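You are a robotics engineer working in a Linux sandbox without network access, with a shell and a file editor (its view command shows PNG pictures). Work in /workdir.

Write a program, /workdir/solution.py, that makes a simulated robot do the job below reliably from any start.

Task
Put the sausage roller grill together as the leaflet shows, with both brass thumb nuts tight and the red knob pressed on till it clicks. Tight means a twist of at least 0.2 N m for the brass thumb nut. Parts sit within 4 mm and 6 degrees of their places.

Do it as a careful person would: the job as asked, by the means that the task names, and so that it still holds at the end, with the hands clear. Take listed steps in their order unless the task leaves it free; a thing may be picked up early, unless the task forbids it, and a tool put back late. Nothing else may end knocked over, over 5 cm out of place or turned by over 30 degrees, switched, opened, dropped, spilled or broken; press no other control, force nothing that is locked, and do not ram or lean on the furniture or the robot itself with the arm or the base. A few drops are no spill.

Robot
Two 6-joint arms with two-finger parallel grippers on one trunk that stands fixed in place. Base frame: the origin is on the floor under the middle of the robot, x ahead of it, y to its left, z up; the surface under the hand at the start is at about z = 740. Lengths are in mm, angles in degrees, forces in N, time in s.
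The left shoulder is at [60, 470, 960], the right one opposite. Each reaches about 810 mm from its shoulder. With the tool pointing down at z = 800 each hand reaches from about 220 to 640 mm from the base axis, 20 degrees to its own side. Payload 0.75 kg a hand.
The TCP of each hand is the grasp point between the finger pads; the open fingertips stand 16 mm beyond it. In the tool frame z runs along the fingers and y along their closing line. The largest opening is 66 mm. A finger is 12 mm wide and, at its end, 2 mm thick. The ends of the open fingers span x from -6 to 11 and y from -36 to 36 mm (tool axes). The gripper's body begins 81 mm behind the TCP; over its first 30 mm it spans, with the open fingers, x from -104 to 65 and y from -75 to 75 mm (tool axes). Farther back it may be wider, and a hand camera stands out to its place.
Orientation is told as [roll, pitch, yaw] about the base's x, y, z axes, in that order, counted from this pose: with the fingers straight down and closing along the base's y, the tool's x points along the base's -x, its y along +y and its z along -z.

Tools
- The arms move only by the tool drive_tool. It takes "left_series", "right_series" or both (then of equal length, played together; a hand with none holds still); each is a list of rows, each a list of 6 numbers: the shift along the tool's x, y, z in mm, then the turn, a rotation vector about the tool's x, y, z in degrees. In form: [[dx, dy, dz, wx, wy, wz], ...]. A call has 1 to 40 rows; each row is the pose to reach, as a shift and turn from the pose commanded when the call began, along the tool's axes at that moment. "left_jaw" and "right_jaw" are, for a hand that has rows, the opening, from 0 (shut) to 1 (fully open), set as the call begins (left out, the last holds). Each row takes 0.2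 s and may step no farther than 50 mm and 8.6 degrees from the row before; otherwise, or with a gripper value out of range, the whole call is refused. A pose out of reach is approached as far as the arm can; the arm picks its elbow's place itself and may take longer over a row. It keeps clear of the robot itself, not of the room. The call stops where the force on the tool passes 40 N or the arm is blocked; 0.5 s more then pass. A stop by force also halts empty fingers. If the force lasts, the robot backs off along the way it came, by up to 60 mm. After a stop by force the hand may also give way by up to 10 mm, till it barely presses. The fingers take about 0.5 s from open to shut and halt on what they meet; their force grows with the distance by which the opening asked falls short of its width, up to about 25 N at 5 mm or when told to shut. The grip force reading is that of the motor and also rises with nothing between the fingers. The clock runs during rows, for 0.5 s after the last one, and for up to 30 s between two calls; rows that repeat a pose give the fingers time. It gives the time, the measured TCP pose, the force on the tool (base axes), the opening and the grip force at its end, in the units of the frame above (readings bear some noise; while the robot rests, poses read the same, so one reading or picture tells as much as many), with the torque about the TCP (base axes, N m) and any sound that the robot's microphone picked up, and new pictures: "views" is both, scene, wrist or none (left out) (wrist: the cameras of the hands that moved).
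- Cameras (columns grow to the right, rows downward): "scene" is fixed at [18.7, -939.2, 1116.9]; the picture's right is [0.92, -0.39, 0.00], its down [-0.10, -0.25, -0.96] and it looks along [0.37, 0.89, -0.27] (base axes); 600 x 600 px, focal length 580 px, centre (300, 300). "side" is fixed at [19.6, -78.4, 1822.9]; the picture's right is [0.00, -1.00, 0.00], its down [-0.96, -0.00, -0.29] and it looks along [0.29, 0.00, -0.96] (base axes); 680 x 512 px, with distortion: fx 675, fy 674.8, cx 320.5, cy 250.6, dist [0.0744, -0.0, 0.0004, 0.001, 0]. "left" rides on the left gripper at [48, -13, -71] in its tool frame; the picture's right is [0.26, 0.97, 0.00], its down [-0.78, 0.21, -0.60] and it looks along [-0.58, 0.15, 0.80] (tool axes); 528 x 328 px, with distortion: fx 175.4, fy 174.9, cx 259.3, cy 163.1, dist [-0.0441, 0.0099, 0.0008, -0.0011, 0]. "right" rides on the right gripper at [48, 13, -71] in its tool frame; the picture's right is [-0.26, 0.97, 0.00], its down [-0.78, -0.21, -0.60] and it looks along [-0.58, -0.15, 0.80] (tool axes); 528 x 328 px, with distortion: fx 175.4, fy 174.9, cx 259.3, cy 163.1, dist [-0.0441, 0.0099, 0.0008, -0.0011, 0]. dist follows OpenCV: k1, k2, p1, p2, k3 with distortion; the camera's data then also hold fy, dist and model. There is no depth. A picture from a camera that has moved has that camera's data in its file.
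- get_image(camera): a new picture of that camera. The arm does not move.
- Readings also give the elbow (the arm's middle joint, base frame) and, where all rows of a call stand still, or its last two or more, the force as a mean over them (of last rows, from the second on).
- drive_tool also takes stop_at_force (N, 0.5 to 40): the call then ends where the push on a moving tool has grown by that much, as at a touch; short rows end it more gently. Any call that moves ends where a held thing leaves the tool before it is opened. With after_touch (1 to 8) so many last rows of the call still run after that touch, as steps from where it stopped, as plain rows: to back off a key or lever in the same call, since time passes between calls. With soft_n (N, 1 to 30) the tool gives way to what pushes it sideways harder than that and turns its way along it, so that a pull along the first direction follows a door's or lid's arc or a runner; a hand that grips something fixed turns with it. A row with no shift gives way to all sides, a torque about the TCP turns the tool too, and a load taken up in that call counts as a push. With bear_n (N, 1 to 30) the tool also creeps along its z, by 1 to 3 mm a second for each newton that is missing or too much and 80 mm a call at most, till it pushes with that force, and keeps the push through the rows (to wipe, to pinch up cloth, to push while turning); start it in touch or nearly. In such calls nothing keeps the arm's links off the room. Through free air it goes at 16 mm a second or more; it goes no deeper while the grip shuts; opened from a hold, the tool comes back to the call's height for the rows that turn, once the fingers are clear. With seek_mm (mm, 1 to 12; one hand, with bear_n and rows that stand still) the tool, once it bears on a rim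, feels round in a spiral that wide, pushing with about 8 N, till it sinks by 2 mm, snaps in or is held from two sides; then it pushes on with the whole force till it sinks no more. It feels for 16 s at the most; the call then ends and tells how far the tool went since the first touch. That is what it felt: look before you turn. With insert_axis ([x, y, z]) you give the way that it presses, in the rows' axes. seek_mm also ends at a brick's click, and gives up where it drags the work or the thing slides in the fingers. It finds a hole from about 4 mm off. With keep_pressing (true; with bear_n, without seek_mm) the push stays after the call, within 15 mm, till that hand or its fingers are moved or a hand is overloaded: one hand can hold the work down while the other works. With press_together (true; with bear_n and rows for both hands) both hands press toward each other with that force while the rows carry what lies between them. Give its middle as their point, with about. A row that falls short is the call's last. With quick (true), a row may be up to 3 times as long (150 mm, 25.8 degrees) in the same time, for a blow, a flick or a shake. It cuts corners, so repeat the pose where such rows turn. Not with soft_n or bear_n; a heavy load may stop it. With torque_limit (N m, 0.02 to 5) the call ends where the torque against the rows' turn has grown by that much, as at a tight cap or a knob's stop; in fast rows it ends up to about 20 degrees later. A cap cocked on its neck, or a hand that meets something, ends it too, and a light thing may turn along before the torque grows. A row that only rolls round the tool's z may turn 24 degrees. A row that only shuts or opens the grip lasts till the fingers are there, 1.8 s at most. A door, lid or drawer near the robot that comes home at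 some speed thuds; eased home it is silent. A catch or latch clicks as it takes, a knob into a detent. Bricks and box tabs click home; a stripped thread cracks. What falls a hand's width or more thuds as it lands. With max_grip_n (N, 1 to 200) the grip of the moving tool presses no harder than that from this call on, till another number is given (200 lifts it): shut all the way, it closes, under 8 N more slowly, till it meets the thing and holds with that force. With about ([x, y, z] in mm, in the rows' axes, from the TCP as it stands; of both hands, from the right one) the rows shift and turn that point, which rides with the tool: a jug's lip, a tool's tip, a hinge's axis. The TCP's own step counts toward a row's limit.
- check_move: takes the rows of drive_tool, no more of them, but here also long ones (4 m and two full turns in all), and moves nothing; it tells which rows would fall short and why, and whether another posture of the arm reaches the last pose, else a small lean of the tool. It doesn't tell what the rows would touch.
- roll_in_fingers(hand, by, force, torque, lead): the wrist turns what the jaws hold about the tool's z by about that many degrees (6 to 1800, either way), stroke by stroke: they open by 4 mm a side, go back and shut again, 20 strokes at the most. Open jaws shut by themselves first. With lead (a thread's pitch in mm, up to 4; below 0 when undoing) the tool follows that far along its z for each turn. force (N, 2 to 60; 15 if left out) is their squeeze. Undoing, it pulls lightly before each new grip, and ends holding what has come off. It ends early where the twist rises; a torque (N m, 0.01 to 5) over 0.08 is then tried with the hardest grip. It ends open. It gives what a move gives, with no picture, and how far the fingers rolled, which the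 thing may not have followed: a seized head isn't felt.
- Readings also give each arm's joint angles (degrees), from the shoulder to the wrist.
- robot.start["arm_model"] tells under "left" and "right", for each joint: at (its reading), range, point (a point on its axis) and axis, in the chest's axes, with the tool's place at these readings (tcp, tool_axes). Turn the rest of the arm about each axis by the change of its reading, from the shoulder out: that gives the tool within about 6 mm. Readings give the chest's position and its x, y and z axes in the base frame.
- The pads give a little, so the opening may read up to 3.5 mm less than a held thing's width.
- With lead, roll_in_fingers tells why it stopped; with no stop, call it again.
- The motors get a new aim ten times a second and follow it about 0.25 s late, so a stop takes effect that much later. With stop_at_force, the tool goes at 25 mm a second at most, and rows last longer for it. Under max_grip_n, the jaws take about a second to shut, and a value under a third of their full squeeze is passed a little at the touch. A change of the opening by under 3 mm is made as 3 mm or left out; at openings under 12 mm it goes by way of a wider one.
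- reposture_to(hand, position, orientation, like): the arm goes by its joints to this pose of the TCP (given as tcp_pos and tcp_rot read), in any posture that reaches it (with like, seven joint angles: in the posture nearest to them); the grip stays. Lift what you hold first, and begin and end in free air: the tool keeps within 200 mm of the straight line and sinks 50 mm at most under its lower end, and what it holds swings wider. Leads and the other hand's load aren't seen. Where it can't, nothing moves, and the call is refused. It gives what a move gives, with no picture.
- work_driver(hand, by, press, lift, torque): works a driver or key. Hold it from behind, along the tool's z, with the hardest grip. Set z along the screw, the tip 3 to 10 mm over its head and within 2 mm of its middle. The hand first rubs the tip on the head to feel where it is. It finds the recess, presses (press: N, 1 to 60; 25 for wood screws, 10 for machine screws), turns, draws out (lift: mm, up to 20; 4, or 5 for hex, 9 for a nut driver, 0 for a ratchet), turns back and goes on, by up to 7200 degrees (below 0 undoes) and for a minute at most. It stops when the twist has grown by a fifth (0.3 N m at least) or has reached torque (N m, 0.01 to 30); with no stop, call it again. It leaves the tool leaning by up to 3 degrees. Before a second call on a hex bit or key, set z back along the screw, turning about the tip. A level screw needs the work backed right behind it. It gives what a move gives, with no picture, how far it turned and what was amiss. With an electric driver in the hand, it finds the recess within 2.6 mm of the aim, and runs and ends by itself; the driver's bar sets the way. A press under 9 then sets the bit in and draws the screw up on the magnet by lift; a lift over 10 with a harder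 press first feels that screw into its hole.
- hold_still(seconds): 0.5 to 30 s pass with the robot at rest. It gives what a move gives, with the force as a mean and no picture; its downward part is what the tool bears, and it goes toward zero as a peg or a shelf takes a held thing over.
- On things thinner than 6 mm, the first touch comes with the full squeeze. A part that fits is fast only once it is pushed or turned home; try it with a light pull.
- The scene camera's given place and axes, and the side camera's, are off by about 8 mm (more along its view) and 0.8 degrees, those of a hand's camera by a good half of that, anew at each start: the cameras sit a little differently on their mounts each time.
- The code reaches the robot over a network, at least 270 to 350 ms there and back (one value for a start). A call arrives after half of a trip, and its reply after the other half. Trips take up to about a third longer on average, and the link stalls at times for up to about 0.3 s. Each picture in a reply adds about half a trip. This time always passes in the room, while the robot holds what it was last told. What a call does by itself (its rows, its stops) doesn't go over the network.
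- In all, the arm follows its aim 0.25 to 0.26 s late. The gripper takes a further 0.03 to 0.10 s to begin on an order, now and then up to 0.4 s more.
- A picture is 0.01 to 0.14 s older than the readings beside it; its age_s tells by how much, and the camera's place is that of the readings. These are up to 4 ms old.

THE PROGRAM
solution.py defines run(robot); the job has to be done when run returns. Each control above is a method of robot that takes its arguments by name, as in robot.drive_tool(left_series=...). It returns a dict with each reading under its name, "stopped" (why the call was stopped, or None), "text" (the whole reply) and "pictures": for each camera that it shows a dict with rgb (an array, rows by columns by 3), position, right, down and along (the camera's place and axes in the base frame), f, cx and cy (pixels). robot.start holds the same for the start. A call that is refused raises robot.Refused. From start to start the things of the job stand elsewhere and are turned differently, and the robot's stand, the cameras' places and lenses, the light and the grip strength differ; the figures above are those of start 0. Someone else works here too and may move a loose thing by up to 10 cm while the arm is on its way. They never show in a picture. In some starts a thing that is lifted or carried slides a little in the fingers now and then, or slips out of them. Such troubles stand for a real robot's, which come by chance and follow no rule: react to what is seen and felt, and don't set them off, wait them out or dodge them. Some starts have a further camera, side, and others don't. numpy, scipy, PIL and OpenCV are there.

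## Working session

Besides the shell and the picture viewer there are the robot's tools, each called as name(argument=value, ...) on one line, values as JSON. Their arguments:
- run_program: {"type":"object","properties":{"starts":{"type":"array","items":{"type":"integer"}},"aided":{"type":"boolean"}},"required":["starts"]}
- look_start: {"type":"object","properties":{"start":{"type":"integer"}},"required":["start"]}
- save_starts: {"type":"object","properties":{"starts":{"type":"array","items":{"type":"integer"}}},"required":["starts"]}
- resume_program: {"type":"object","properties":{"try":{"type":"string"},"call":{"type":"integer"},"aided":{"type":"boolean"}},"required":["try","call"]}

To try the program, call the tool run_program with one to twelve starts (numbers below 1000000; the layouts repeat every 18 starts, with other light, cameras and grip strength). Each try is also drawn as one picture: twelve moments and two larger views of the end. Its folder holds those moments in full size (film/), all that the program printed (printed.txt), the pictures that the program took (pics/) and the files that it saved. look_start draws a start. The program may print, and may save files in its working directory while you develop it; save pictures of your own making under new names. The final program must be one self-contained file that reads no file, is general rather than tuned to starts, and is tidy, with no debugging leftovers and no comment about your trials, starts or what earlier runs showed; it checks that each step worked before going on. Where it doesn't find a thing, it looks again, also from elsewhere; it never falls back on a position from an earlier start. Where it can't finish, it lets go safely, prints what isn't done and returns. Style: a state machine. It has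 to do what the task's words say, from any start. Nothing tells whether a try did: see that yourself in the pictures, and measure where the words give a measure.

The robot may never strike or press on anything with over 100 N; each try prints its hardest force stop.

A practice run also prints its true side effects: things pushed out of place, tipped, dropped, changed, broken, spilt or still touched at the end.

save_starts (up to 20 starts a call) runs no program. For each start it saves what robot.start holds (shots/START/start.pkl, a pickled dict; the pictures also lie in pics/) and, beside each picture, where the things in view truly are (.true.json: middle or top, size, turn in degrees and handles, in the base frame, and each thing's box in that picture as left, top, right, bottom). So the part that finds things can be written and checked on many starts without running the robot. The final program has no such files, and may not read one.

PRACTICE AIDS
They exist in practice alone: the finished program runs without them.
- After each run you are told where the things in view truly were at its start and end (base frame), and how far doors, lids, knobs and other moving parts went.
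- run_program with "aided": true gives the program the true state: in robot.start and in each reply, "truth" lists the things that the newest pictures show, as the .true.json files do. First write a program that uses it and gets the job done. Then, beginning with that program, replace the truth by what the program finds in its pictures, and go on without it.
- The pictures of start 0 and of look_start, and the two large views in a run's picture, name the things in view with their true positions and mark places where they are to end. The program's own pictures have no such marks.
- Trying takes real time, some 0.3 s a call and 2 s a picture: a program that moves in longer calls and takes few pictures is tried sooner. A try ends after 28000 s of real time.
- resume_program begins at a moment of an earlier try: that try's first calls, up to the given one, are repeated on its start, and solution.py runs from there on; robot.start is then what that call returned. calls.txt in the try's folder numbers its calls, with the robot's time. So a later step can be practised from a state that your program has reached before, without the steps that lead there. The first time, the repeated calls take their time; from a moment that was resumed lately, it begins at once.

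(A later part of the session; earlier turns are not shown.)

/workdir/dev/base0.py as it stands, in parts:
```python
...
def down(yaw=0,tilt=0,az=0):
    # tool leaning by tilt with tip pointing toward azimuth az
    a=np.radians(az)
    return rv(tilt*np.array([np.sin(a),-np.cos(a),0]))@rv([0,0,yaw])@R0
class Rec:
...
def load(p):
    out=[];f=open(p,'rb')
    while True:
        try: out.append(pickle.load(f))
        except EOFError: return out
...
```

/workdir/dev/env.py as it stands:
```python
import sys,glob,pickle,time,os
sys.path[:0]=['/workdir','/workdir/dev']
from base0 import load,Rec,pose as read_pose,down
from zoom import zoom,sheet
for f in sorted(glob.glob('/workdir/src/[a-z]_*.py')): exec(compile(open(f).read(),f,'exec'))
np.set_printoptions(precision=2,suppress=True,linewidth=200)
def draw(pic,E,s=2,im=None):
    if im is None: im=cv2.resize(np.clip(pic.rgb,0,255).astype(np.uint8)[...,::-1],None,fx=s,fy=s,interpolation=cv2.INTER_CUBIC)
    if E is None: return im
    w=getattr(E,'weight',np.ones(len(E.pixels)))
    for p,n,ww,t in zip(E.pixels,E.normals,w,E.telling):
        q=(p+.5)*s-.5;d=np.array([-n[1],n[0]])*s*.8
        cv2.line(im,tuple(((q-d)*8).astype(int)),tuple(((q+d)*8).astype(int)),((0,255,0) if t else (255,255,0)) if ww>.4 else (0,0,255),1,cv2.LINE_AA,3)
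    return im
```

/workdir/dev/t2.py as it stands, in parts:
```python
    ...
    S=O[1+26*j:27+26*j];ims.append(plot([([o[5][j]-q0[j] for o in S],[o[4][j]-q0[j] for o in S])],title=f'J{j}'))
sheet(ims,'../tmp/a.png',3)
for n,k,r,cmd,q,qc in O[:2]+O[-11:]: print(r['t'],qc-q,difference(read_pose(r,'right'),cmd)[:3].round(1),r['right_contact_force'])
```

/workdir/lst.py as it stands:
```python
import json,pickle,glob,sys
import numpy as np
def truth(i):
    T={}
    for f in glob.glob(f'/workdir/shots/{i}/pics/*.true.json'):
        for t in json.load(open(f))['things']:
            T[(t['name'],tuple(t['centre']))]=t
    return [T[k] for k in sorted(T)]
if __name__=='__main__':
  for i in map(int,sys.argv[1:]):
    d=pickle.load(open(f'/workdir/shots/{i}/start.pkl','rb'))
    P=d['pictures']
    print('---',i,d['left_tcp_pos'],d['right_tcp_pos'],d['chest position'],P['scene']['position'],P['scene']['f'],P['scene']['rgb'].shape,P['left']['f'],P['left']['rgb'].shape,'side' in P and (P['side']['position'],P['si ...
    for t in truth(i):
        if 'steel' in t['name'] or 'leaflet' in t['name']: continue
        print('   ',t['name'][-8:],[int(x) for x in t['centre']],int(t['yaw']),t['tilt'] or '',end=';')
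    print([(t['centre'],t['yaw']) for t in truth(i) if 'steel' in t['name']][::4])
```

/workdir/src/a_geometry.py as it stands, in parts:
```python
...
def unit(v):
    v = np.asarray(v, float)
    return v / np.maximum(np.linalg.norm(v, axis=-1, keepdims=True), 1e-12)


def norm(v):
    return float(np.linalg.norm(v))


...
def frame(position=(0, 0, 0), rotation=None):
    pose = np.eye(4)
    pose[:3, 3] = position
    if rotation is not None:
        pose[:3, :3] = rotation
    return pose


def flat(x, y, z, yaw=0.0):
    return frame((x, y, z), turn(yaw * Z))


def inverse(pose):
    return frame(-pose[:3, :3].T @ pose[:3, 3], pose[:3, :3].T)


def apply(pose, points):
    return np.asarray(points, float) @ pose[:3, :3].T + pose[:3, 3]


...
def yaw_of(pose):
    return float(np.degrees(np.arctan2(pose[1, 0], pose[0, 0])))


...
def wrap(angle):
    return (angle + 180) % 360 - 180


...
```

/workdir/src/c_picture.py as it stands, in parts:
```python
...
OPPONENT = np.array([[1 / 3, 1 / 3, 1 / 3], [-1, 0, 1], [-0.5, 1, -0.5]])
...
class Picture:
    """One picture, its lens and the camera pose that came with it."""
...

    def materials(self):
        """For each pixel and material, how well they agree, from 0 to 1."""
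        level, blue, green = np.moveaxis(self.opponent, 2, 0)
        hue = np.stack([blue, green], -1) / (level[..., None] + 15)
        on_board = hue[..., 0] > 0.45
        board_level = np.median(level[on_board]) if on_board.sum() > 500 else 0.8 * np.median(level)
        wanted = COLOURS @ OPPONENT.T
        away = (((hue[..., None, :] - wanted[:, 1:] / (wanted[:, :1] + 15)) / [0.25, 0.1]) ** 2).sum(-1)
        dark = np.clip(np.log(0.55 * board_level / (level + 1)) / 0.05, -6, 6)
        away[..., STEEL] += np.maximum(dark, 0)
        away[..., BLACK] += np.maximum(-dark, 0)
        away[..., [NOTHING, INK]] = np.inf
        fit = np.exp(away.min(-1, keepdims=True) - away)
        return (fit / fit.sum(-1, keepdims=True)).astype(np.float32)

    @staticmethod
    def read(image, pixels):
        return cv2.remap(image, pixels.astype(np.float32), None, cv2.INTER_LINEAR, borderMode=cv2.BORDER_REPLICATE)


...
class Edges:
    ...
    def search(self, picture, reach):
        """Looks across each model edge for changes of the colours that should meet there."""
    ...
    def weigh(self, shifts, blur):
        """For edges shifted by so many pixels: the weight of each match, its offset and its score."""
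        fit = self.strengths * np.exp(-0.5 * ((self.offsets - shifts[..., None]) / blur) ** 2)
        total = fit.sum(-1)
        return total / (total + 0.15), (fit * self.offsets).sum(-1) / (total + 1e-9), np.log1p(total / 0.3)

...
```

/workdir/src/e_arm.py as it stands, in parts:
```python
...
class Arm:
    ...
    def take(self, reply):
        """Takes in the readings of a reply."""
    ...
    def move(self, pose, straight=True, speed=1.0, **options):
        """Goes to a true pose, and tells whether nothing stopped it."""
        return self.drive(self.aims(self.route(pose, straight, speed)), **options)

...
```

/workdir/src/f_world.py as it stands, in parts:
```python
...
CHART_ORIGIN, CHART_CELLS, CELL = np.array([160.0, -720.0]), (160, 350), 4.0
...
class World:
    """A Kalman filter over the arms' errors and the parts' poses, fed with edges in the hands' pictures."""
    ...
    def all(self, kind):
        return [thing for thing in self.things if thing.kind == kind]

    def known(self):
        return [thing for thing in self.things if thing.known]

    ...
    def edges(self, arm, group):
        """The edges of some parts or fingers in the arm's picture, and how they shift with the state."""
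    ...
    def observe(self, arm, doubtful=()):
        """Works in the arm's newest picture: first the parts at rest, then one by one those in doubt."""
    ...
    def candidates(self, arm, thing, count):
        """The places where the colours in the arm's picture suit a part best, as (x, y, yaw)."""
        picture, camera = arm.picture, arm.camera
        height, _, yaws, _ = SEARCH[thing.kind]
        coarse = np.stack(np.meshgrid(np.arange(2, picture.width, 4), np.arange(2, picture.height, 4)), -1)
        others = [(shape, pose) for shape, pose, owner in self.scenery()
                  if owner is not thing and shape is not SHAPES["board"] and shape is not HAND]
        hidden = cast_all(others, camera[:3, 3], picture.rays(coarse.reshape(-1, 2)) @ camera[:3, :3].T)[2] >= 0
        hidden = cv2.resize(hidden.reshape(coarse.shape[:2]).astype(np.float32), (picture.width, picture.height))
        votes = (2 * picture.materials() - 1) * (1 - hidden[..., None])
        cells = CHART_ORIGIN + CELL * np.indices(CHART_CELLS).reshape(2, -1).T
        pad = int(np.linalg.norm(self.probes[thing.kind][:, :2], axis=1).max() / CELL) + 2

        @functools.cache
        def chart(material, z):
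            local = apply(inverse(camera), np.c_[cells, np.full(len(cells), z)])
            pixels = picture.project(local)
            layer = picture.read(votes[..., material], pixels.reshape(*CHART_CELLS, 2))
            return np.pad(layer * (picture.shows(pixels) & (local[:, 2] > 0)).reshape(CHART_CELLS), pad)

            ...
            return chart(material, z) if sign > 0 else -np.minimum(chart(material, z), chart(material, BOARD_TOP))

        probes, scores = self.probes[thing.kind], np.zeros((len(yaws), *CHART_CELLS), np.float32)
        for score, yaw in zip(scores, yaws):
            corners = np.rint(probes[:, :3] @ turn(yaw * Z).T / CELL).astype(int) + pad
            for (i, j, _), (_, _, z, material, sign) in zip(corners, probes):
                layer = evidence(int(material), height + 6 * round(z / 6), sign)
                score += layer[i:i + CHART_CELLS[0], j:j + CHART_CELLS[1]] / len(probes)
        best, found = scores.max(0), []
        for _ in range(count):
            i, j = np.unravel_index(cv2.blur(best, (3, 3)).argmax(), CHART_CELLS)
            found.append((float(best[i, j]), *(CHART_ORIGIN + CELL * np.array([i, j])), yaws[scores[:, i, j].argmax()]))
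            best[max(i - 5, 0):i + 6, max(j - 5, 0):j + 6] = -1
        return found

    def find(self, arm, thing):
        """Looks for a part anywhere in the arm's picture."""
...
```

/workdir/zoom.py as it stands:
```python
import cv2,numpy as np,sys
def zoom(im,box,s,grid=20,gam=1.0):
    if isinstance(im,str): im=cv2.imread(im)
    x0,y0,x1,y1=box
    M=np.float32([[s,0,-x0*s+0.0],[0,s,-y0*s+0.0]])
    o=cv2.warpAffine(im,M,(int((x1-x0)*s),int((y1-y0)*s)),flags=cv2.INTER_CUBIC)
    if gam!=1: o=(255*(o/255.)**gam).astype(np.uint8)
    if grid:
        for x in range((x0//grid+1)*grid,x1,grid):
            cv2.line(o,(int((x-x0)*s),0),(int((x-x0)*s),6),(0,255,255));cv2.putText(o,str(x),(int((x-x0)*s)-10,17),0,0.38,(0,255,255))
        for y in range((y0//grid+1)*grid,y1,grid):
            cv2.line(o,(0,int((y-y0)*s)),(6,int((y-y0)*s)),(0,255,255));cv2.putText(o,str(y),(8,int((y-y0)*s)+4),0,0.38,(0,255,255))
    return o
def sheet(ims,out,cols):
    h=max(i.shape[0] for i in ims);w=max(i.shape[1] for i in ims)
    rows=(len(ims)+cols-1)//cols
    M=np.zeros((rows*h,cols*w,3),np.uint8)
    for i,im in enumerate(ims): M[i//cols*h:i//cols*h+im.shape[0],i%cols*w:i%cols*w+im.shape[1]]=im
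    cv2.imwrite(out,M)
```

run_program(starts=[0,2,7,10,13,17])

```text
start 0: the program ran to its end; ended at 15 s after 6 calls; force stops 0; side effects: none; picture: runs/010_start0/film.png
truly, at the start (base frame, mm): roller grill body middle [412.0, -67.0, 818.0], turned 167.0 degrees; grease pan middle [448.0, -295.0, 762.0], turned -90.0 degrees; steel roller middle [295.0, 215.0, 774.0], turned -90.0 degrees; steel roller middle [353.0, 215.0, 774.0], turned -90.0 degrees; steel roller middle [411.0, 215.0, 774.0], turned -90.0 degrees; steel roller middle [469.0, 215.0, 774.0], turned -90.0 degrees; steel roller middle [527.0, 215.0, 774.0], turned -90.0 degrees; black keeper bar middle [450.0, -412.0, 757.0], turned -90.0 degrees; black keeper bar middle [450.0, -462.0, 757.0], turned -90.0 degrees; brass thumb nut middle [266.0, -227.0, 760.0], turned -48.0 degrees; brass thumb nut middle [272.0, -346.0, 760.0], turned 149.0 degrees; red heat knob middle [293.0, -439.0, 763.0], turned -131.0 degrees; roller cradle middle [410.0, 215.0, 764.0], turned -90.0 degrees; blue prep board middle [410.0, -60.0, 746.0], turned -90.0 degrees; roller grill leaflet middle [692.0, -14.0, 873.0], turned -88.0 degrees
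truly, at the end (base frame, mm): roller grill body middle [412.0, -67.0, 818.0], turned 167.0 degrees; grease pan middle [448.0, -295.0, 762.0], turned -90.0 degrees; steel roller middle [295.0, 215.0, 774.0], turned -90.0 degrees; steel roller middle [353.0, 215.0, 774.0], turned -90.0 degrees; steel roller middle [411.0, 215.0, 774.0], turned -90.0 degrees; steel roller middle [469.0, 215.0, 774.0], turned -90.0 degrees; steel roller middle [527.0, 215.0, 774.0], turned -90.0 degrees; black keeper bar middle [450.0, -412.0, 757.0], turned -90.0 degrees; black keeper bar middle [450.0, -462.0, 757.0], turned -90.0 degrees; brass thumb nut middle [266.0, -227.0, 760.0], turned -48.0 degrees; brass thumb nut middle [272.0, -346.0, 760.0], turned 149.0 degrees; red heat knob middle [293.0, -439.0, 763.0], turned -131.0 degrees; roller cradle middle [410.0, 215.0, 764.0], turned -90.0 degrees; blue prep board middle [410.0, -60.0, 746.0], turned -90.0 degrees
17.088719990716456 14.398542463093264 9.15400630724136 25.693635925367744 13.623706521020367 27.237545847567574

start 2: the program ran to its end; ended at 14 s after 6 calls; force stops 0; side effects: none; picture: runs/010_start2/film.png
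truly, at the start (base frame, mm): roller grill body middle [470.0, -111.0, 818.0], turned -90.0 degrees; grease pan middle [498.0, -345.0, 762.0], turned -90.0 degrees; steel roller middle [345.0, 165.0, 774.0], turned -90.0 degrees; steel roller middle [403.0, 165.0, 774.0], turned -90.0 degrees; steel roller middle [461.0, 165.0, 774.0], turned -90.0 degrees; steel roller middle [519.0, 165.0, 774.0], turned -90.0 degrees; steel roller middle [577.0, 165.0, 774.0], turned -90.0 degrees; black keeper bar middle [500.0, -462.0, 757.0], turned -90.0 degrees; black keeper bar middle [500.0, -512.0, 757.0], turned -90.0 degrees; brass thumb nut middle [290.0, -43.0, 752.0], turned -127.0 degrees; brass thumb nut middle [317.0, -406.0, 760.0], turned 131.0 degrees; red heat knob middle [348.0, -477.0, 763.0], turned -113.0 degrees; roller cradle middle [460.0, 165.0, 764.0], turned -90.0 degrees; blue prep board middle [460.0, -110.0, 746.0], turned -90.0 degrees
truly, at the end (base frame, mm): roller grill body middle [470.0, -111.0, 818.0], turned -90.0 degrees; grease pan middle [498.0, -345.0, 762.0], turned -90.0 degrees; steel roller middle [345.0, 165.0, 774.0], turned -90.0 degrees; steel roller middle [403.0, 165.0, 774.0], turned -90.0 degrees; steel roller middle [461.0, 165.0, 774.0], turned -90.0 degrees; steel roller middle [519.0, 165.0, 774.0], turned -90.0 degrees; steel roller middle [577.0, 165.0, 774.0], turned -90.0 degrees; black keeper bar middle [500.0, -462.0, 757.0], turned -90.0 degrees; black keeper bar middle [500.0, -512.0, 757.0], turned -90.0 degrees; brass thumb nut middle [290.0, -43.0, 752.0], turned -127.0 degrees; brass thumb nut middle [317.0, -406.0, 760.0], turned 131.0 degrees; red heat knob middle [348.0, -477.0, 763.0], turned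 -113.0 degrees; roller cradle middle [460.0, 165.0, 764.0], turned -90.0 degrees; blue prep board middle [460.0, -110.0, 746.0], turned -90.0 degrees
17.070702317752477 14.38044901007882 9.130569015000944 25.676455088455953 13.603516615223896 27.22061998599314

start 7: the program ran to its end; ended at 15 s after 6 calls; force stops 0; side effects: none; picture: runs/010_start7/film.png
truly, at the start (base frame, mm): roller grill body middle [520.0, -61.0, 818.0], turned -90.0 degrees; grease pan middle [548.0, -295.0, 762.0], turned -90.0 degrees; steel roller middle [395.0, 215.0, 774.0], turned -90.0 degrees; steel roller middle [453.0, 215.0, 774.0], turned -90.0 degrees; steel roller middle [511.0, 215.0, 774.0], turned -90.0 degrees; steel roller middle [569.0, 215.0, 774.0], turned -90.0 degrees; steel roller middle [627.0, 215.0, 774.0], turned -90.0 degrees; black keeper bar middle [550.0, -412.0, 757.0], turned -90.0 degrees; black keeper bar middle [560.0, -458.0, 757.0], turned -100.0 degrees; brass thumb nut middle [384.0, -515.0, 754.0], turned -1.0 degrees; brass thumb nut middle [400.0, -335.0, 760.0], turned -63.0 degrees; red heat knob middle [412.0, -413.0, 763.0], turned 171.0 degrees; roller cradle middle [510.0, 215.0, 764.0], turned -90.0 degrees; blue prep board middle [510.0, -60.0, 746.0], turned -90.0 degrees
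truly, at the end (base frame, mm): roller grill body middle [520.0, -61.0, 818.0], turned -90.0 degrees; grease pan middle [548.0, -295.0, 762.0], turned -90.0 degrees; steel roller middle [395.0, 215.0, 774.0], turned -90.0 degrees; steel roller middle [453.0, 215.0, 774.0], turned -90.0 degrees; steel roller middle [511.0, 215.0, 774.0], turned -90.0 degrees; steel roller middle [569.0, 215.0, 774.0], turned -90.0 degrees; steel roller middle [627.0, 215.0, 774.0], turned -90.0 degrees; black keeper bar middle [550.0, -412.0, 757.0], turned -90.0 degrees; black keeper bar middle [560.0, -458.0, 757.0], turned -100.0 degrees; brass thumb nut middle [384.0, -515.0, 754.0], turned -1.0 degrees; brass thumb nut middle [400.0, -335.0, 760.0], turned -63.0 degrees; red heat knob middle [412.0, -413.0, 763.0], turned 171.0 degrees; roller cradle middle [510.0, 215.0, 764.0], turned -90.0 degrees; blue prep board middle [510.0, -60.0, 746.0], turned -90.0 degrees
17.1081774202637 14.413756758986764 9.143704059994008 25.70999054838603 13.665248348148126 27.257633429070324

start 10: the program ran to its end; ended at 15 s after 6 calls; force stops 0; side effects: none; picture: runs/010_start10/film.png
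truly, at the start (base frame, mm): roller grill body middle [533.0, -95.0, 818.0], turned 80.0 degrees; grease pan middle [549.0, -346.0, 762.0], turned -90.0 degrees; steel roller middle [392.0, 163.0, 774.0], turned -90.0 degrees; steel roller middle [450.0, 163.0, 774.0], turned -90.0 degrees; steel roller middle [508.0, 164.0, 774.0], turned -90.0 degrees; steel roller middle [566.0, 164.0, 774.0], turned -90.0 degrees; steel roller middle [624.0, 165.0, 774.0], turned -90.0 degrees; black keeper bar middle [552.0, -463.0, 757.0], turned -90.0 degrees; black keeper bar middle [553.0, -513.0, 757.0], turned -90.0 degrees; brass thumb nut middle [381.0, 9.0, 760.0], turned 5.0 degrees; brass thumb nut middle [405.0, -506.0, 760.0], turned -64.0 degrees; red heat knob middle [390.0, -377.0, 763.0], turned 43.0 degrees; blue prep board middle [509.0, -111.0, 746.0], turned -90.0 degrees; roller cradle middle [507.0, 164.0, 764.0], turned -90.0 degrees
truly, at the end (base frame, mm): roller grill body middle [533.0, -95.0, 818.0], turned 80.0 degrees; grease pan middle [549.0, -346.0, 762.0], turned -90.0 degrees; steel roller middle [392.0, 163.0, 774.0], turned -90.0 degrees; steel roller middle [450.0, 163.0, 774.0], turned -90.0 degrees; steel roller middle [508.0, 164.0, 774.0], turned -90.0 degrees; steel roller middle [566.0, 164.0, 774.0], turned -90.0 degrees; steel roller middle [624.0, 165.0, 774.0], turned -90.0 degrees; black keeper bar middle [552.0, -463.0, 757.0], turned -90.0 degrees; black keeper bar middle [553.0, -513.0, 757.0], turned -90.0 degrees; brass thumb nut middle [381.0, 9.0, 760.0], turned 5.0 degrees; brass thumb nut middle [405.0, -506.0, 760.0], turned -64.0 degrees; red heat knob middle [390.0, -377.0, 763.0], turned 43.0 degrees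; roller cradle middle [507.0, 164.0, 764.0], turned -90.0 degrees; blue prep board middle [509.0, -111.0, 746.0], turned -90.0 degrees
17.082889352864953 14.384157717749048 9.081037991602315 25.6834408038478 13.639806238614554 27.23321267299822

start 13: the program ran to its end; ended at 15 s after 6 calls; force stops 0; side effects: none; picture: runs/010_start13/film.png
truly, at the start (base frame, mm): roller grill body middle [452.0, -92.0, 818.0], turned -91.0 degrees; grease pan middle [476.0, -327.0, 762.0], turned -91.0 degrees; steel roller middle [332.0, 186.0, 774.0], turned -91.0 degrees; steel roller middle [390.0, 185.0, 774.0], turned -91.0 degrees; steel roller middle [448.0, 183.0, 774.0], turned -91.0 degrees; steel roller middle [506.0, 182.0, 774.0], turned -91.0 degrees; steel roller middle [564.0, 181.0, 774.0], turned -91.0 degrees; black keeper bar middle [573.0, -451.0, 757.0], turned 84.0 degrees; black keeper bar middle [475.0, -494.0, 757.0], turned -91.0 degrees; brass thumb nut middle [299.0, -56.0, 760.0], turned 137.0 degrees; brass thumb nut middle [403.0, -443.0, 760.0], turned -102.0 degrees; red heat knob middle [333.0, -473.0, 763.0], turned -53.0 degrees; blue prep board middle [442.0, -91.0, 746.0], turned -91.0 degrees; roller cradle middle [448.0, 183.0, 764.0], turned -91.0 degrees; roller grill leaflet middle [738.0, -60.0, 873.0], turned -94.0 degrees
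truly, at the end (base frame, mm): roller grill body middle [452.0, -92.0, 818.0], turned -91.0 degrees; grease pan middle [476.0, -327.0, 762.0], turned -91.0 degrees; steel roller middle [332.0, 186.0, 774.0], turned -91.0 degrees; steel roller middle [390.0, 185.0, 774.0], turned -91.0 degrees; steel roller middle [448.0, 183.0, 774.0], turned -91.0 degrees; steel roller middle [506.0, 182.0, 774.0], turned -91.0 degrees; steel roller middle [564.0, 181.0, 774.0], turned -91.0 degrees; black keeper bar middle [573.0, -451.0, 757.0], turned 84.0 degrees; black keeper bar middle [475.0, -494.0, 757.0], turned -91.0 degrees; brass thumb nut middle [299.0, -56.0, 760.0], turned 137.0 degrees; brass thumb nut middle [403.0, -443.0, 760.0], turned -102.0 degrees; red heat knob middle [333.0, -473.0, 763.0], turned -53.0 degrees; roller cradle middle [448.0, 183.0, 764.0], turned -91.0 degrees; blue prep board middle [442.0, -91.0, 746.0], turned -91.0 degrees
17.063428981061733 14.368949076634095 9.091452101512303 25.66708911705554 13.598247761325965 27.213125239691223

start 17: the program ran to its end; ended at 15 s after 6 calls; force stops 0; side effects: none; picture: runs/010_start17/film.png
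truly, at the start (base frame, mm): roller grill body middle [457.0, 62.0, 818.0], turned -91.0 degrees; grease pan middle [483.0, -173.0, 762.0], turned -91.0 degrees; steel roller middle [335.0, 339.0, 774.0], turned -91.0 degrees; steel roller middle [393.0, 339.0, 774.0], turned -91.0 degrees; steel roller middle [451.0, 338.0, 774.0], turned -91.0 degrees; steel roller middle [509.0, 337.0, 774.0], turned -91.0 degrees; steel roller middle [567.0, 336.0, 774.0], turned -91.0 degrees; black keeper bar middle [507.0, -289.0, 757.0], turned 91.0 degrees; black keeper bar middle [482.0, -340.0, 757.0], turned -91.0 degrees; brass thumb nut middle [311.0, -13.0, 760.0], turned -92.0 degrees; brass thumb nut middle [338.0, -283.0, 760.0], turned 130.0 degrees; red heat knob middle [335.0, -344.0, 763.0], turned -62.0 degrees; blue prep board middle [447.0, 63.0, 746.0], turned -91.0 degrees; roller cradle middle [451.0, 338.0, 764.0], turned -91.0 degrees
truly, at the end (base frame, mm): roller grill body middle [457.0, 62.0, 818.0], turned -91.0 degrees; grease pan middle [483.0, -173.0, 762.0], turned -91.0 degrees; steel roller middle [335.0, 339.0, 774.0], turned -91.0 degrees; steel roller middle [393.0, 339.0, 774.0], turned -91.0 degrees; steel roller middle [451.0, 338.0, 774.0], turned -91.0 degrees; steel roller middle [509.0, 337.0, 774.0], turned -91.0 degrees; steel roller middle [567.0, 336.0, 774.0], turned -91.0 degrees; black keeper bar middle [507.0, -289.0, 757.0], turned 91.0 degrees; black keeper bar middle [482.0, -340.0, 757.0], turned -91.0 degrees; brass thumb nut middle [311.0, -13.0, 760.0], turned -92.0 degrees; brass thumb nut middle [338.0, -283.0, 760.0], turned 130.0 degrees; red heat knob middle [335.0, -344.0, 763.0], turned -62.0 degrees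; roller cradle middle [451.0, 338.0, 764.0], turned -91.0 degrees; blue prep board middle [447.0, 63.0, 746.0], turned -91.0 degrees
17.04540941170201 14.350852347072404 9.06795848636635 25.649908413418316 13.578048634821698 27.196198226842824
```

```bash
cd /workdir; ls runs/010_start0 runs/010_start0/pics | head -30; cd dev; export OMP_NUM_THREADS=1 OPENBLAS_NUM_THREADS=1
cat > t3.py <<'E'
from env import *
from lst import truth
KINDS=['board','body','pan','cradle']+['roller']*5+['bar']*2+['knob']+['nut']*2
def overlay(W,A,s=1.3):
    E,_=W.edges(A,W.known()+[A]);E.search(A.picture,4);E.weight=E.weigh(np.zeros(len(E.points)),1.)[0];return draw(A.picture,E,s)
def compare(W,tr):
    b=W.all('board')[0];tb=[t for t in tr if 'board' in t['name']][0];M=flat(*tb['centre'][:2],752,tb['yaw']+90)@inverse(b.pose);out=''
    for t in W.things:
        if not t.known: out+=f' {t.kind}:?';continue
        c=[x for x in tr if {'roller':'steel'}.get(t.kind,t.kind) in x['name']];P=M@t.pose
        p=apply(P,(-11.8,0,0)) if t.kind=='pan' else P[:3,3];x=min(c,key=lambda x:norm(x['centre'][:2]-p[:2]));d=p[:2]-x['centre'][:2]
        a=wrap(yaw_of(P)-x['yaw']-90);a=a if t.kind in('body','pan') else 0 if t.kind in('nut','knob') else wrap(2*a)/2
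        if norm(d)>2.5 or abs(a)>1.5: out+=f' {t.kind}:{d[0]:.1f},{d[1]:.1f},{a:.0f}'
    return out
if __name__=='__main__':
  ims=[]
  for s in map(int,sys.argv[1:]):
    L=load(f'../runs/010_start{s}/log.pkl')
    class R: start=L[0][2]
    arms={h:Arm(R,h) for h in('left','right')};W=World(list(arms.values()),KINDS)
    for n,k,r in L[1:]:
        h='left' if 'left_series' in k else 'right';A=arms[h];t0=time.time()
        for a in arms.values(): a.take(r)
        A.picture=Picture(r['pictures'][h]);W.observe(A);new=[]
        for kind in dict.fromkeys(KINDS):
            for t in W.all(kind):
                if not t.known:
                    if not W.find(A,t): break
                    new.append(f'{kind[:2]}{t.agreement:.2f}')
        print(s,h[0],round(time.time()-t0,1),*new)
        ims.append(overlay(W,A))
    print('   ',compare(W,truth(s)))
  sheet(ims[:6],'../tmp/a.png',3)
E
python3 t3.py 0 2 7 10 13 17
```

```text
runs/010_start0:
calls.txt
film
film.png
log.pkl
pics
printed.txt
solution.py

runs/010_start0/pics:
000_left.json
000_left.png
000_right.json
000_right.png
000_scene.json
000_scene.png
000_side.json
000_side.png
001_left.json
001_left.png
002_right.json
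002_right.png
003_right.json
003_right.png
005_right.json
005_right.png
006_left.json
006_left.png
008_left.json
008_left.png
0 l 2.3 cr0.71 ro0.54
0 r 2.0 pa0.77 nu0.80 nu0.81
0 r 1.4 kn0.72
0 r 1.6 ba0.68
0 l 2.0 bo0.50 ro0.66 ro0.59 ro0.63
0 l 1.3
     body:? pan:5.3,-240.2,0 cradle:-0.3,-264.9,-0 roller:-0.5,-247.5,0 roller:-0.4,-264.0,-0 roller:-0.8,-250.8,-0 roller:-1.3,-264.7,0 roller:? bar:7.2,-238.5,0 bar:? knob:7.8,-241.1,0 nut:-0.7,-122.6,0 nut:6.8,-241.6,0
2 l 2.1
2 r 2.3 bo0.81 pa0.79 ro0.49 ba0.77
2 r 2.1 bo0.60 cr0.64 ro0.75 ro0.53 ro0.65 ro0.55 nu0.53 nu0.52
2 r 0.3 ba0.77
2 l 0.2
2 l 0.2
     roller:42.1,-614.6,-1 roller:-0.1,-19.5,-0 roller:0.5,34.5,0 roller:-53.6,-71.7,-0 knob:?
7 l 1.9 pa0.50
7 r 2.0 bo0.75 ro0.65 ba0.67 ba0.68 kn0.79 nu0.77
7 r 1.1
7 r 1.1
7 l 1.6 cr0.63 ro0.55 ro0.49 ro0.64
7 l 1.0
     body:? pan:-160.3,594.1,1 roller:18.1,-719.4,-90 roller:-2.2,11.7,-2 roller:7.5,12.7,-8 roller:? nut:?
10 l 1.8 pa0.47
10 r 2.1 bo0.73 ro0.49 ba0.80 ba0.82 kn0.83 nu0.82 nu0.82
10 r 1.3 ro0.54
10 r 1.1 ro0.54
10 l 1.3 ro0.54
10 l 1.1
     body:? pan:-150.4,651.4,4 cradle:? roller:-6.7,-718.5,89 roller:7.6,-718.6,89 roller:24.4,58.4,1 roller:? bar:-3.5,-0.8,-0 bar:-4.3,-1.5,-0 knob:-3.9,0.2,0
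13 l 2.0 cr0.68
13 r 2.3 bo0.76 pa0.79 ro0.66 ba0.80 nu0.80 nu0.81
13 r 1.5 bo0.59 ro0.63
13 r 1.0 ro0.60 ro0.60 ba0.80
13 l 0.4 ro0.58
13 l 0.2
     body:-1.8,1.8,0 cradle:-2.7,-9.3,-0 roller:-59.3,-407.6,1 roller:-1.4,3.7,0 roller:-60.1,-570.8,-0 roller:16.0,-719.1,-89 roller:-1.1,3.7,0 knob:?
17 l 2.5 bo0.79 pa0.52 ro0.63 nu0.78 nu0.78
17 r 2.0 ro0.55 ro0.55 ro0.56 ro0.60 kn0.81
17 r 1.1
17 r 1.5 ba0.72
17 l 1.1
17 l 1.3 cr0.68
     body:? pan:-83.2,500.3,90 roller:2.2,-2.0,0 roller:-60.2,-554.7,-0 roller:-57.4,-368.1,0 roller:-30.6,-725.3,-89 roller:34.8,-608.0,1 bar:-1.0,3.2,1 bar:? nut:-1.6,-3.2,0 nut:-1.6,-3.2,0
```

View /workdir/tmp/a.png

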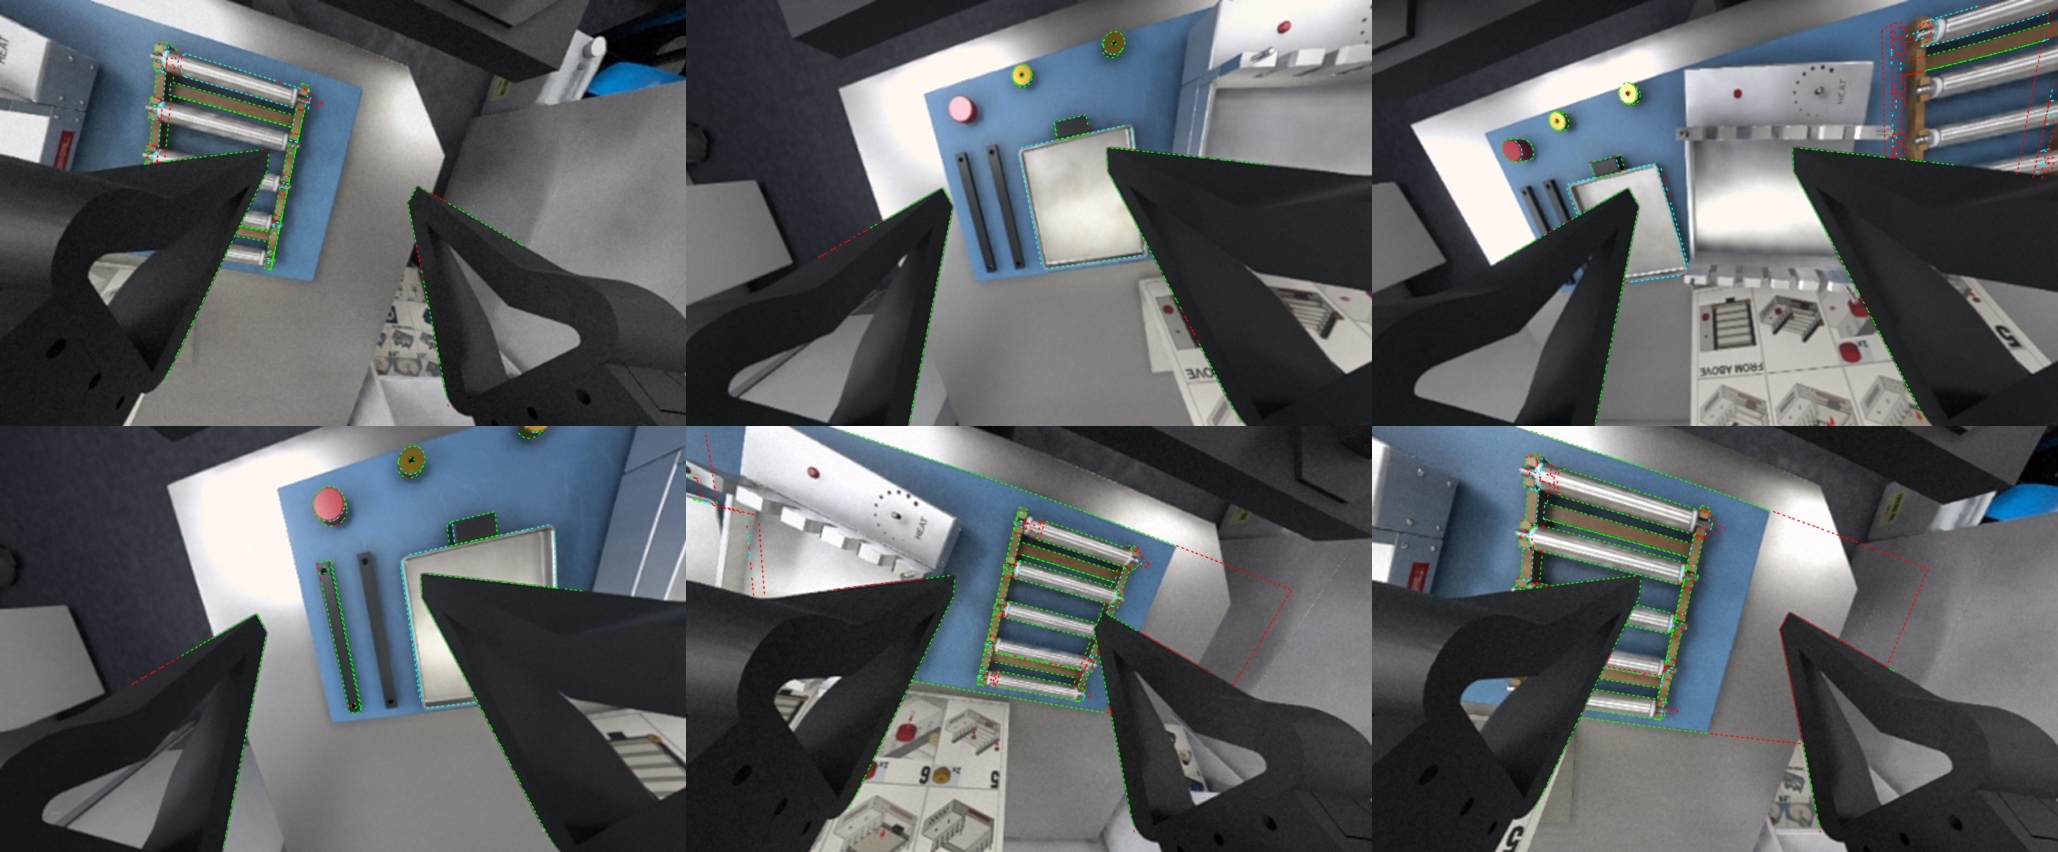

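```bash
cd /workdir; python3 - <<'E'
s=open('src/c_picture.py').read()
a=s.index('    def materials(self)');b=s.index('    @staticmethod\n    def read(')
s=s[:a]+'''    def materials(self):
        """The material that each pixel looks like."""
        level = self.opponent[..., 0]
        tint = self.opponent[..., 1:] / (level[..., None] + 15) / [0.25, 0.1]
        coloured = np.array([BLUE, BRASS, RED, WOOD])
        strength = tint @ unit(COLOURS[coloured] @ OPPONENT[1:].T / [0.25, 0.1]).T
        material = np.where((strength - [0.9, 1.5, 1.3, 1.5]).max(-1) > 0, coloured[strength.argmax(-1)], STEEL)
        board = level[strength[..., 0] > 2]
        dark = level < 0.6 * (np.median(board) if len(board) > 500 else 0.8 * np.median(level))
        return np.where(dark & (strength.max(-1) < 1.8), BLACK, material)

'''+s[b:]
open('src/c_picture.py','w').write(s)
s=open('src/f_world.py').read()
s=s.replace("        votes = (2 * picture.materials() - 1) * (1 - hidden[..., None])\n","        materials = picture.materials()\n")
s=s.replace("picture.read(votes[..., material], pixels","picture.read(np.where(materials == material, 1 - hidden, hidden - 1), pixels")
open('src/f_world.py','w').write(s)
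E
cd dev; python3 - <<'E'
from env import *
ims=[]
for s in range(18):
    r=pickle.load(open(f'/workdir/shots/{s}/start.pkl','rb'));print(s,r['left_tcp_pos'][2],r['right_tcp_pos'][2],end=' | ')
    if s in (0,4,10,16):
        for h in ('left','right'):
            p=Picture(r['pictures'][h]);ims+=[draw(p,None,.9),cv2.resize(COLOURS[p.materials()].astype(np.uint8)[...,::-1],None,fx=.9,fy=.9)]
sheet(ims,'../tmp/a.png',4)
E
```

```text
0 1052.5 1041.3 | 1 1086.4 1065.3 | 2 1047.1 1046.5 | 3 1017.4 1026.7 | 4 1060.8 1043.9 | 5 990.4 1048.5 | 6 1065.0 1021.6 | 7 989.0 1064.7 | 8 1018.0 1071.6 | 9 1073.1 988.9 | 10 1033.3 991.1 | 11 1053.3 990.2 | 12 1044.0 1036.3 | 13 1055.0 1043.2 | 14 1019.4 991.0 | 15 1021.3 1061.5 | 16 990.7 1014.6 | 17 1095.9 988.4 | 
```

View /workdir/tmp/a.png

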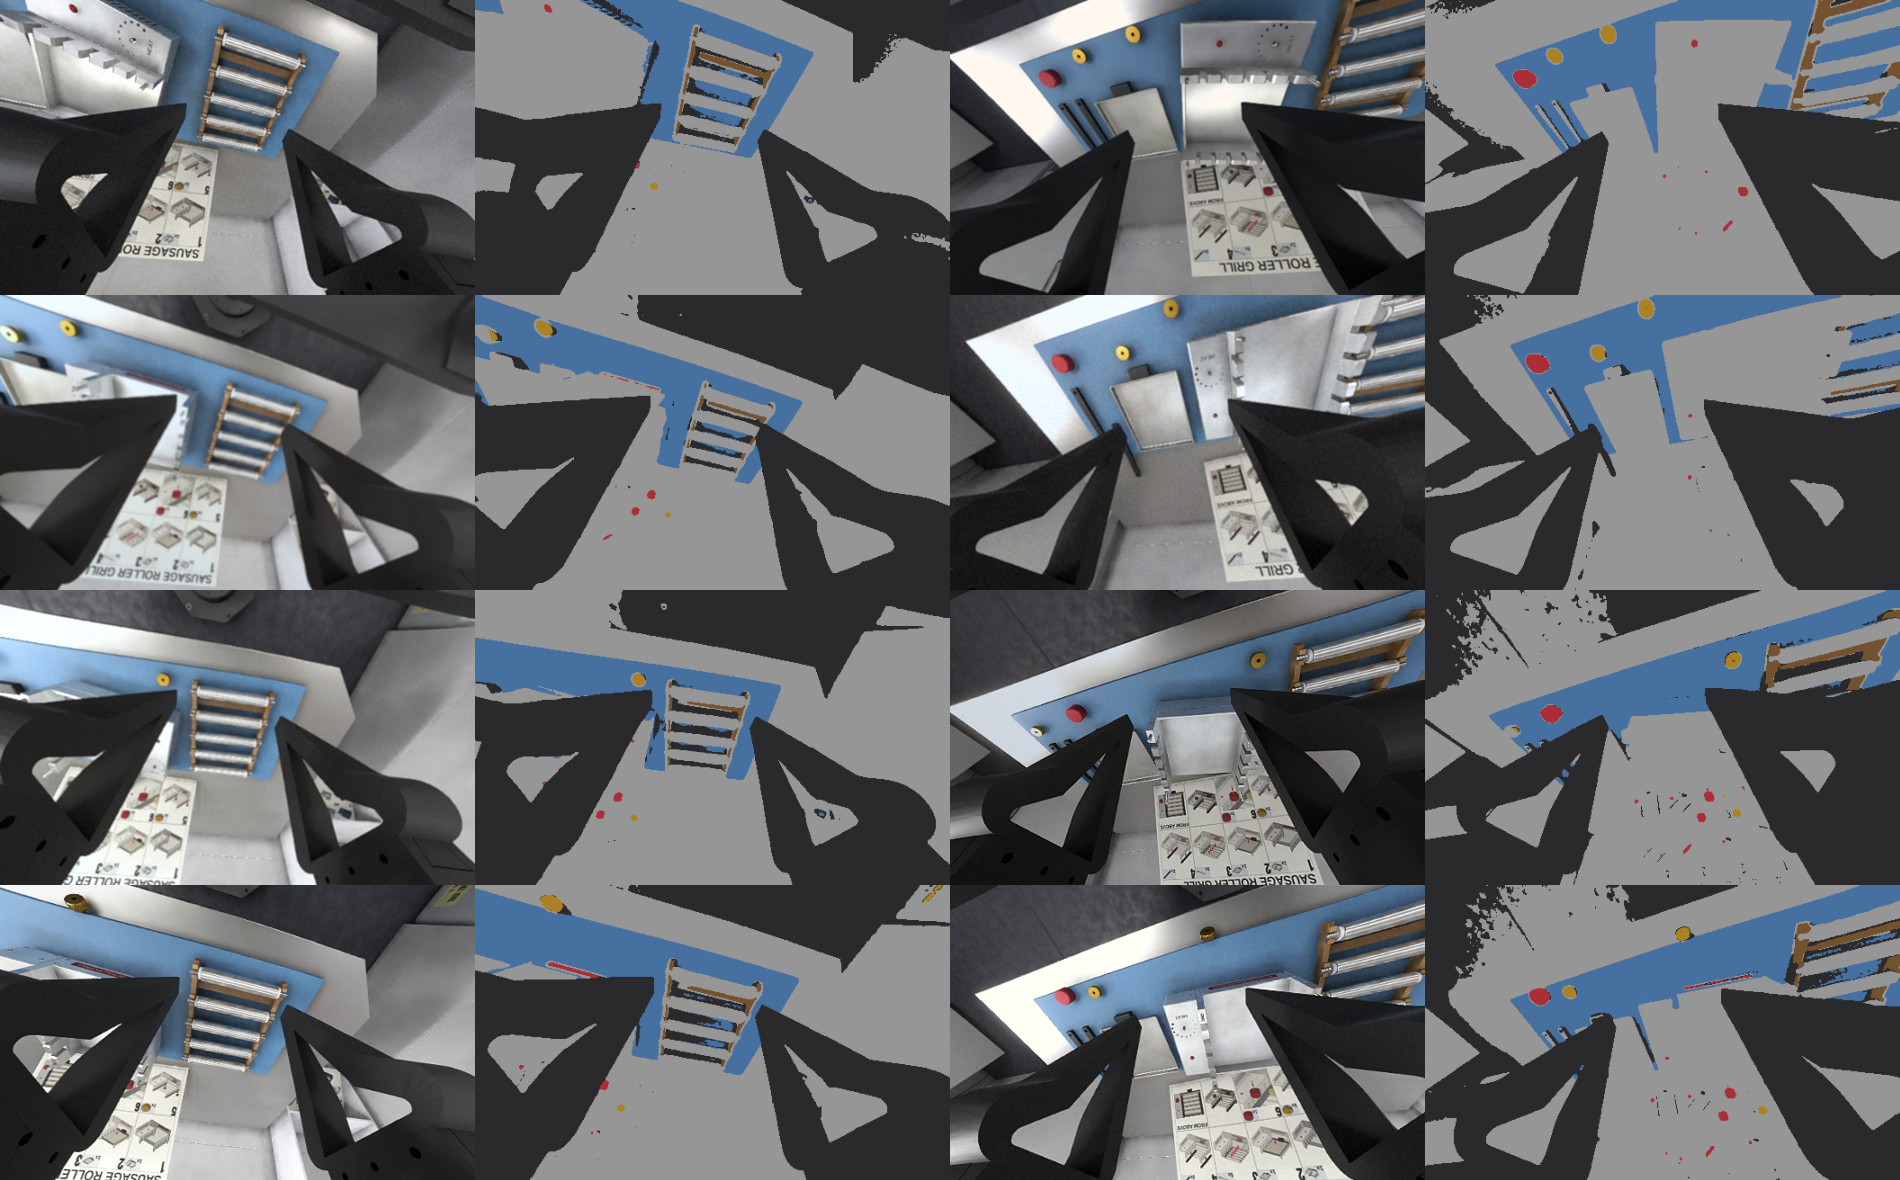

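```bash
cd /workdir; python3 - <<'E'
s=open('src/c_picture.py').read()
a=s.index('    def materials(self)');b=s.index('    @staticmethod\n    def read(')
s=s[:a]+'''    def looks_like(self, material):
        """Which pixels could show a material."""
        level = self.opponent[..., 0]
        tint = self.opponent[..., 1:] / (level[..., None] + 15) / [0.25, 0.1]
        coloured = np.array([BLUE, BRASS, RED, WOOD])
        strength = tint @ unit(COLOURS[coloured] @ OPPONENT[1:].T / [0.25, 0.1]).T
        if material in coloured:
            return (coloured[strength.argmax(-1)] == material) & (strength.max(-1) > (0.9 if material == BLUE else 1.3))
        board = level[strength[..., 0] > 2]
        board = np.median(board) if len(board) > 500 else 0.8 * np.median(level)
        if material == BLACK:
            return (level < 0.95 * board) & (strength.max(-1) < 1.6)
        return (level > 0.75 * board) & (strength.max(-1) < 1.1)

'''+s[b:]
open('src/c_picture.py','w').write(s)
s=open('src/f_world.py').read()
s=s.replace("        materials = picture.materials()\n","        votes = functools.cache(lambda material: np.where(picture.looks_like(material), 1 - hidden, hidden - 1))\n")
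s=s.replace("picture.read(np.where(materials == material, 1 - hidden, hidden - 1), pixels","picture.read(votes(material), pixels")
s=s.replace('''        best, found = scores.max(0), []
''','''        best, found = scores.max(0), []
        board = self.all("board")[0]
        if board.known:
            beyond = np.abs(apply(inverse(board.pose), np.c_[cells, 0 * cells[:, 0]])[:, :2]) - BOARD_HALF
            best[beyond.max(1).reshape(CHART_CELLS) > (90 if thing.kind in ("nut", "knob", "bar") else 0)] = -1
''')
open('src/f_world.py','w').write(s)
E
cat > solution.py <<'E'
import sys;sys.path.insert(0,'/workdir/dev')
from env import *
def run(robot):
    robot=Rec(robot)
    L,R=Arm(robot,'left'),Arm(robot,'right')
    for A,p,yaw,tilt in [(L,(300,300,1080),-15,15),(R,(270,-60,1100),15,18),(R,(300,-330,1060),15,12),(R,(370,-150,1050),15,0),(R,(370,-420,1000),15,0),(L,(370,250,1000),-15,0)]:
        T=frame(p,down(yaw,tilt))
        A.move(T,False,views='wrist')
E
```

```text
(no output)
```

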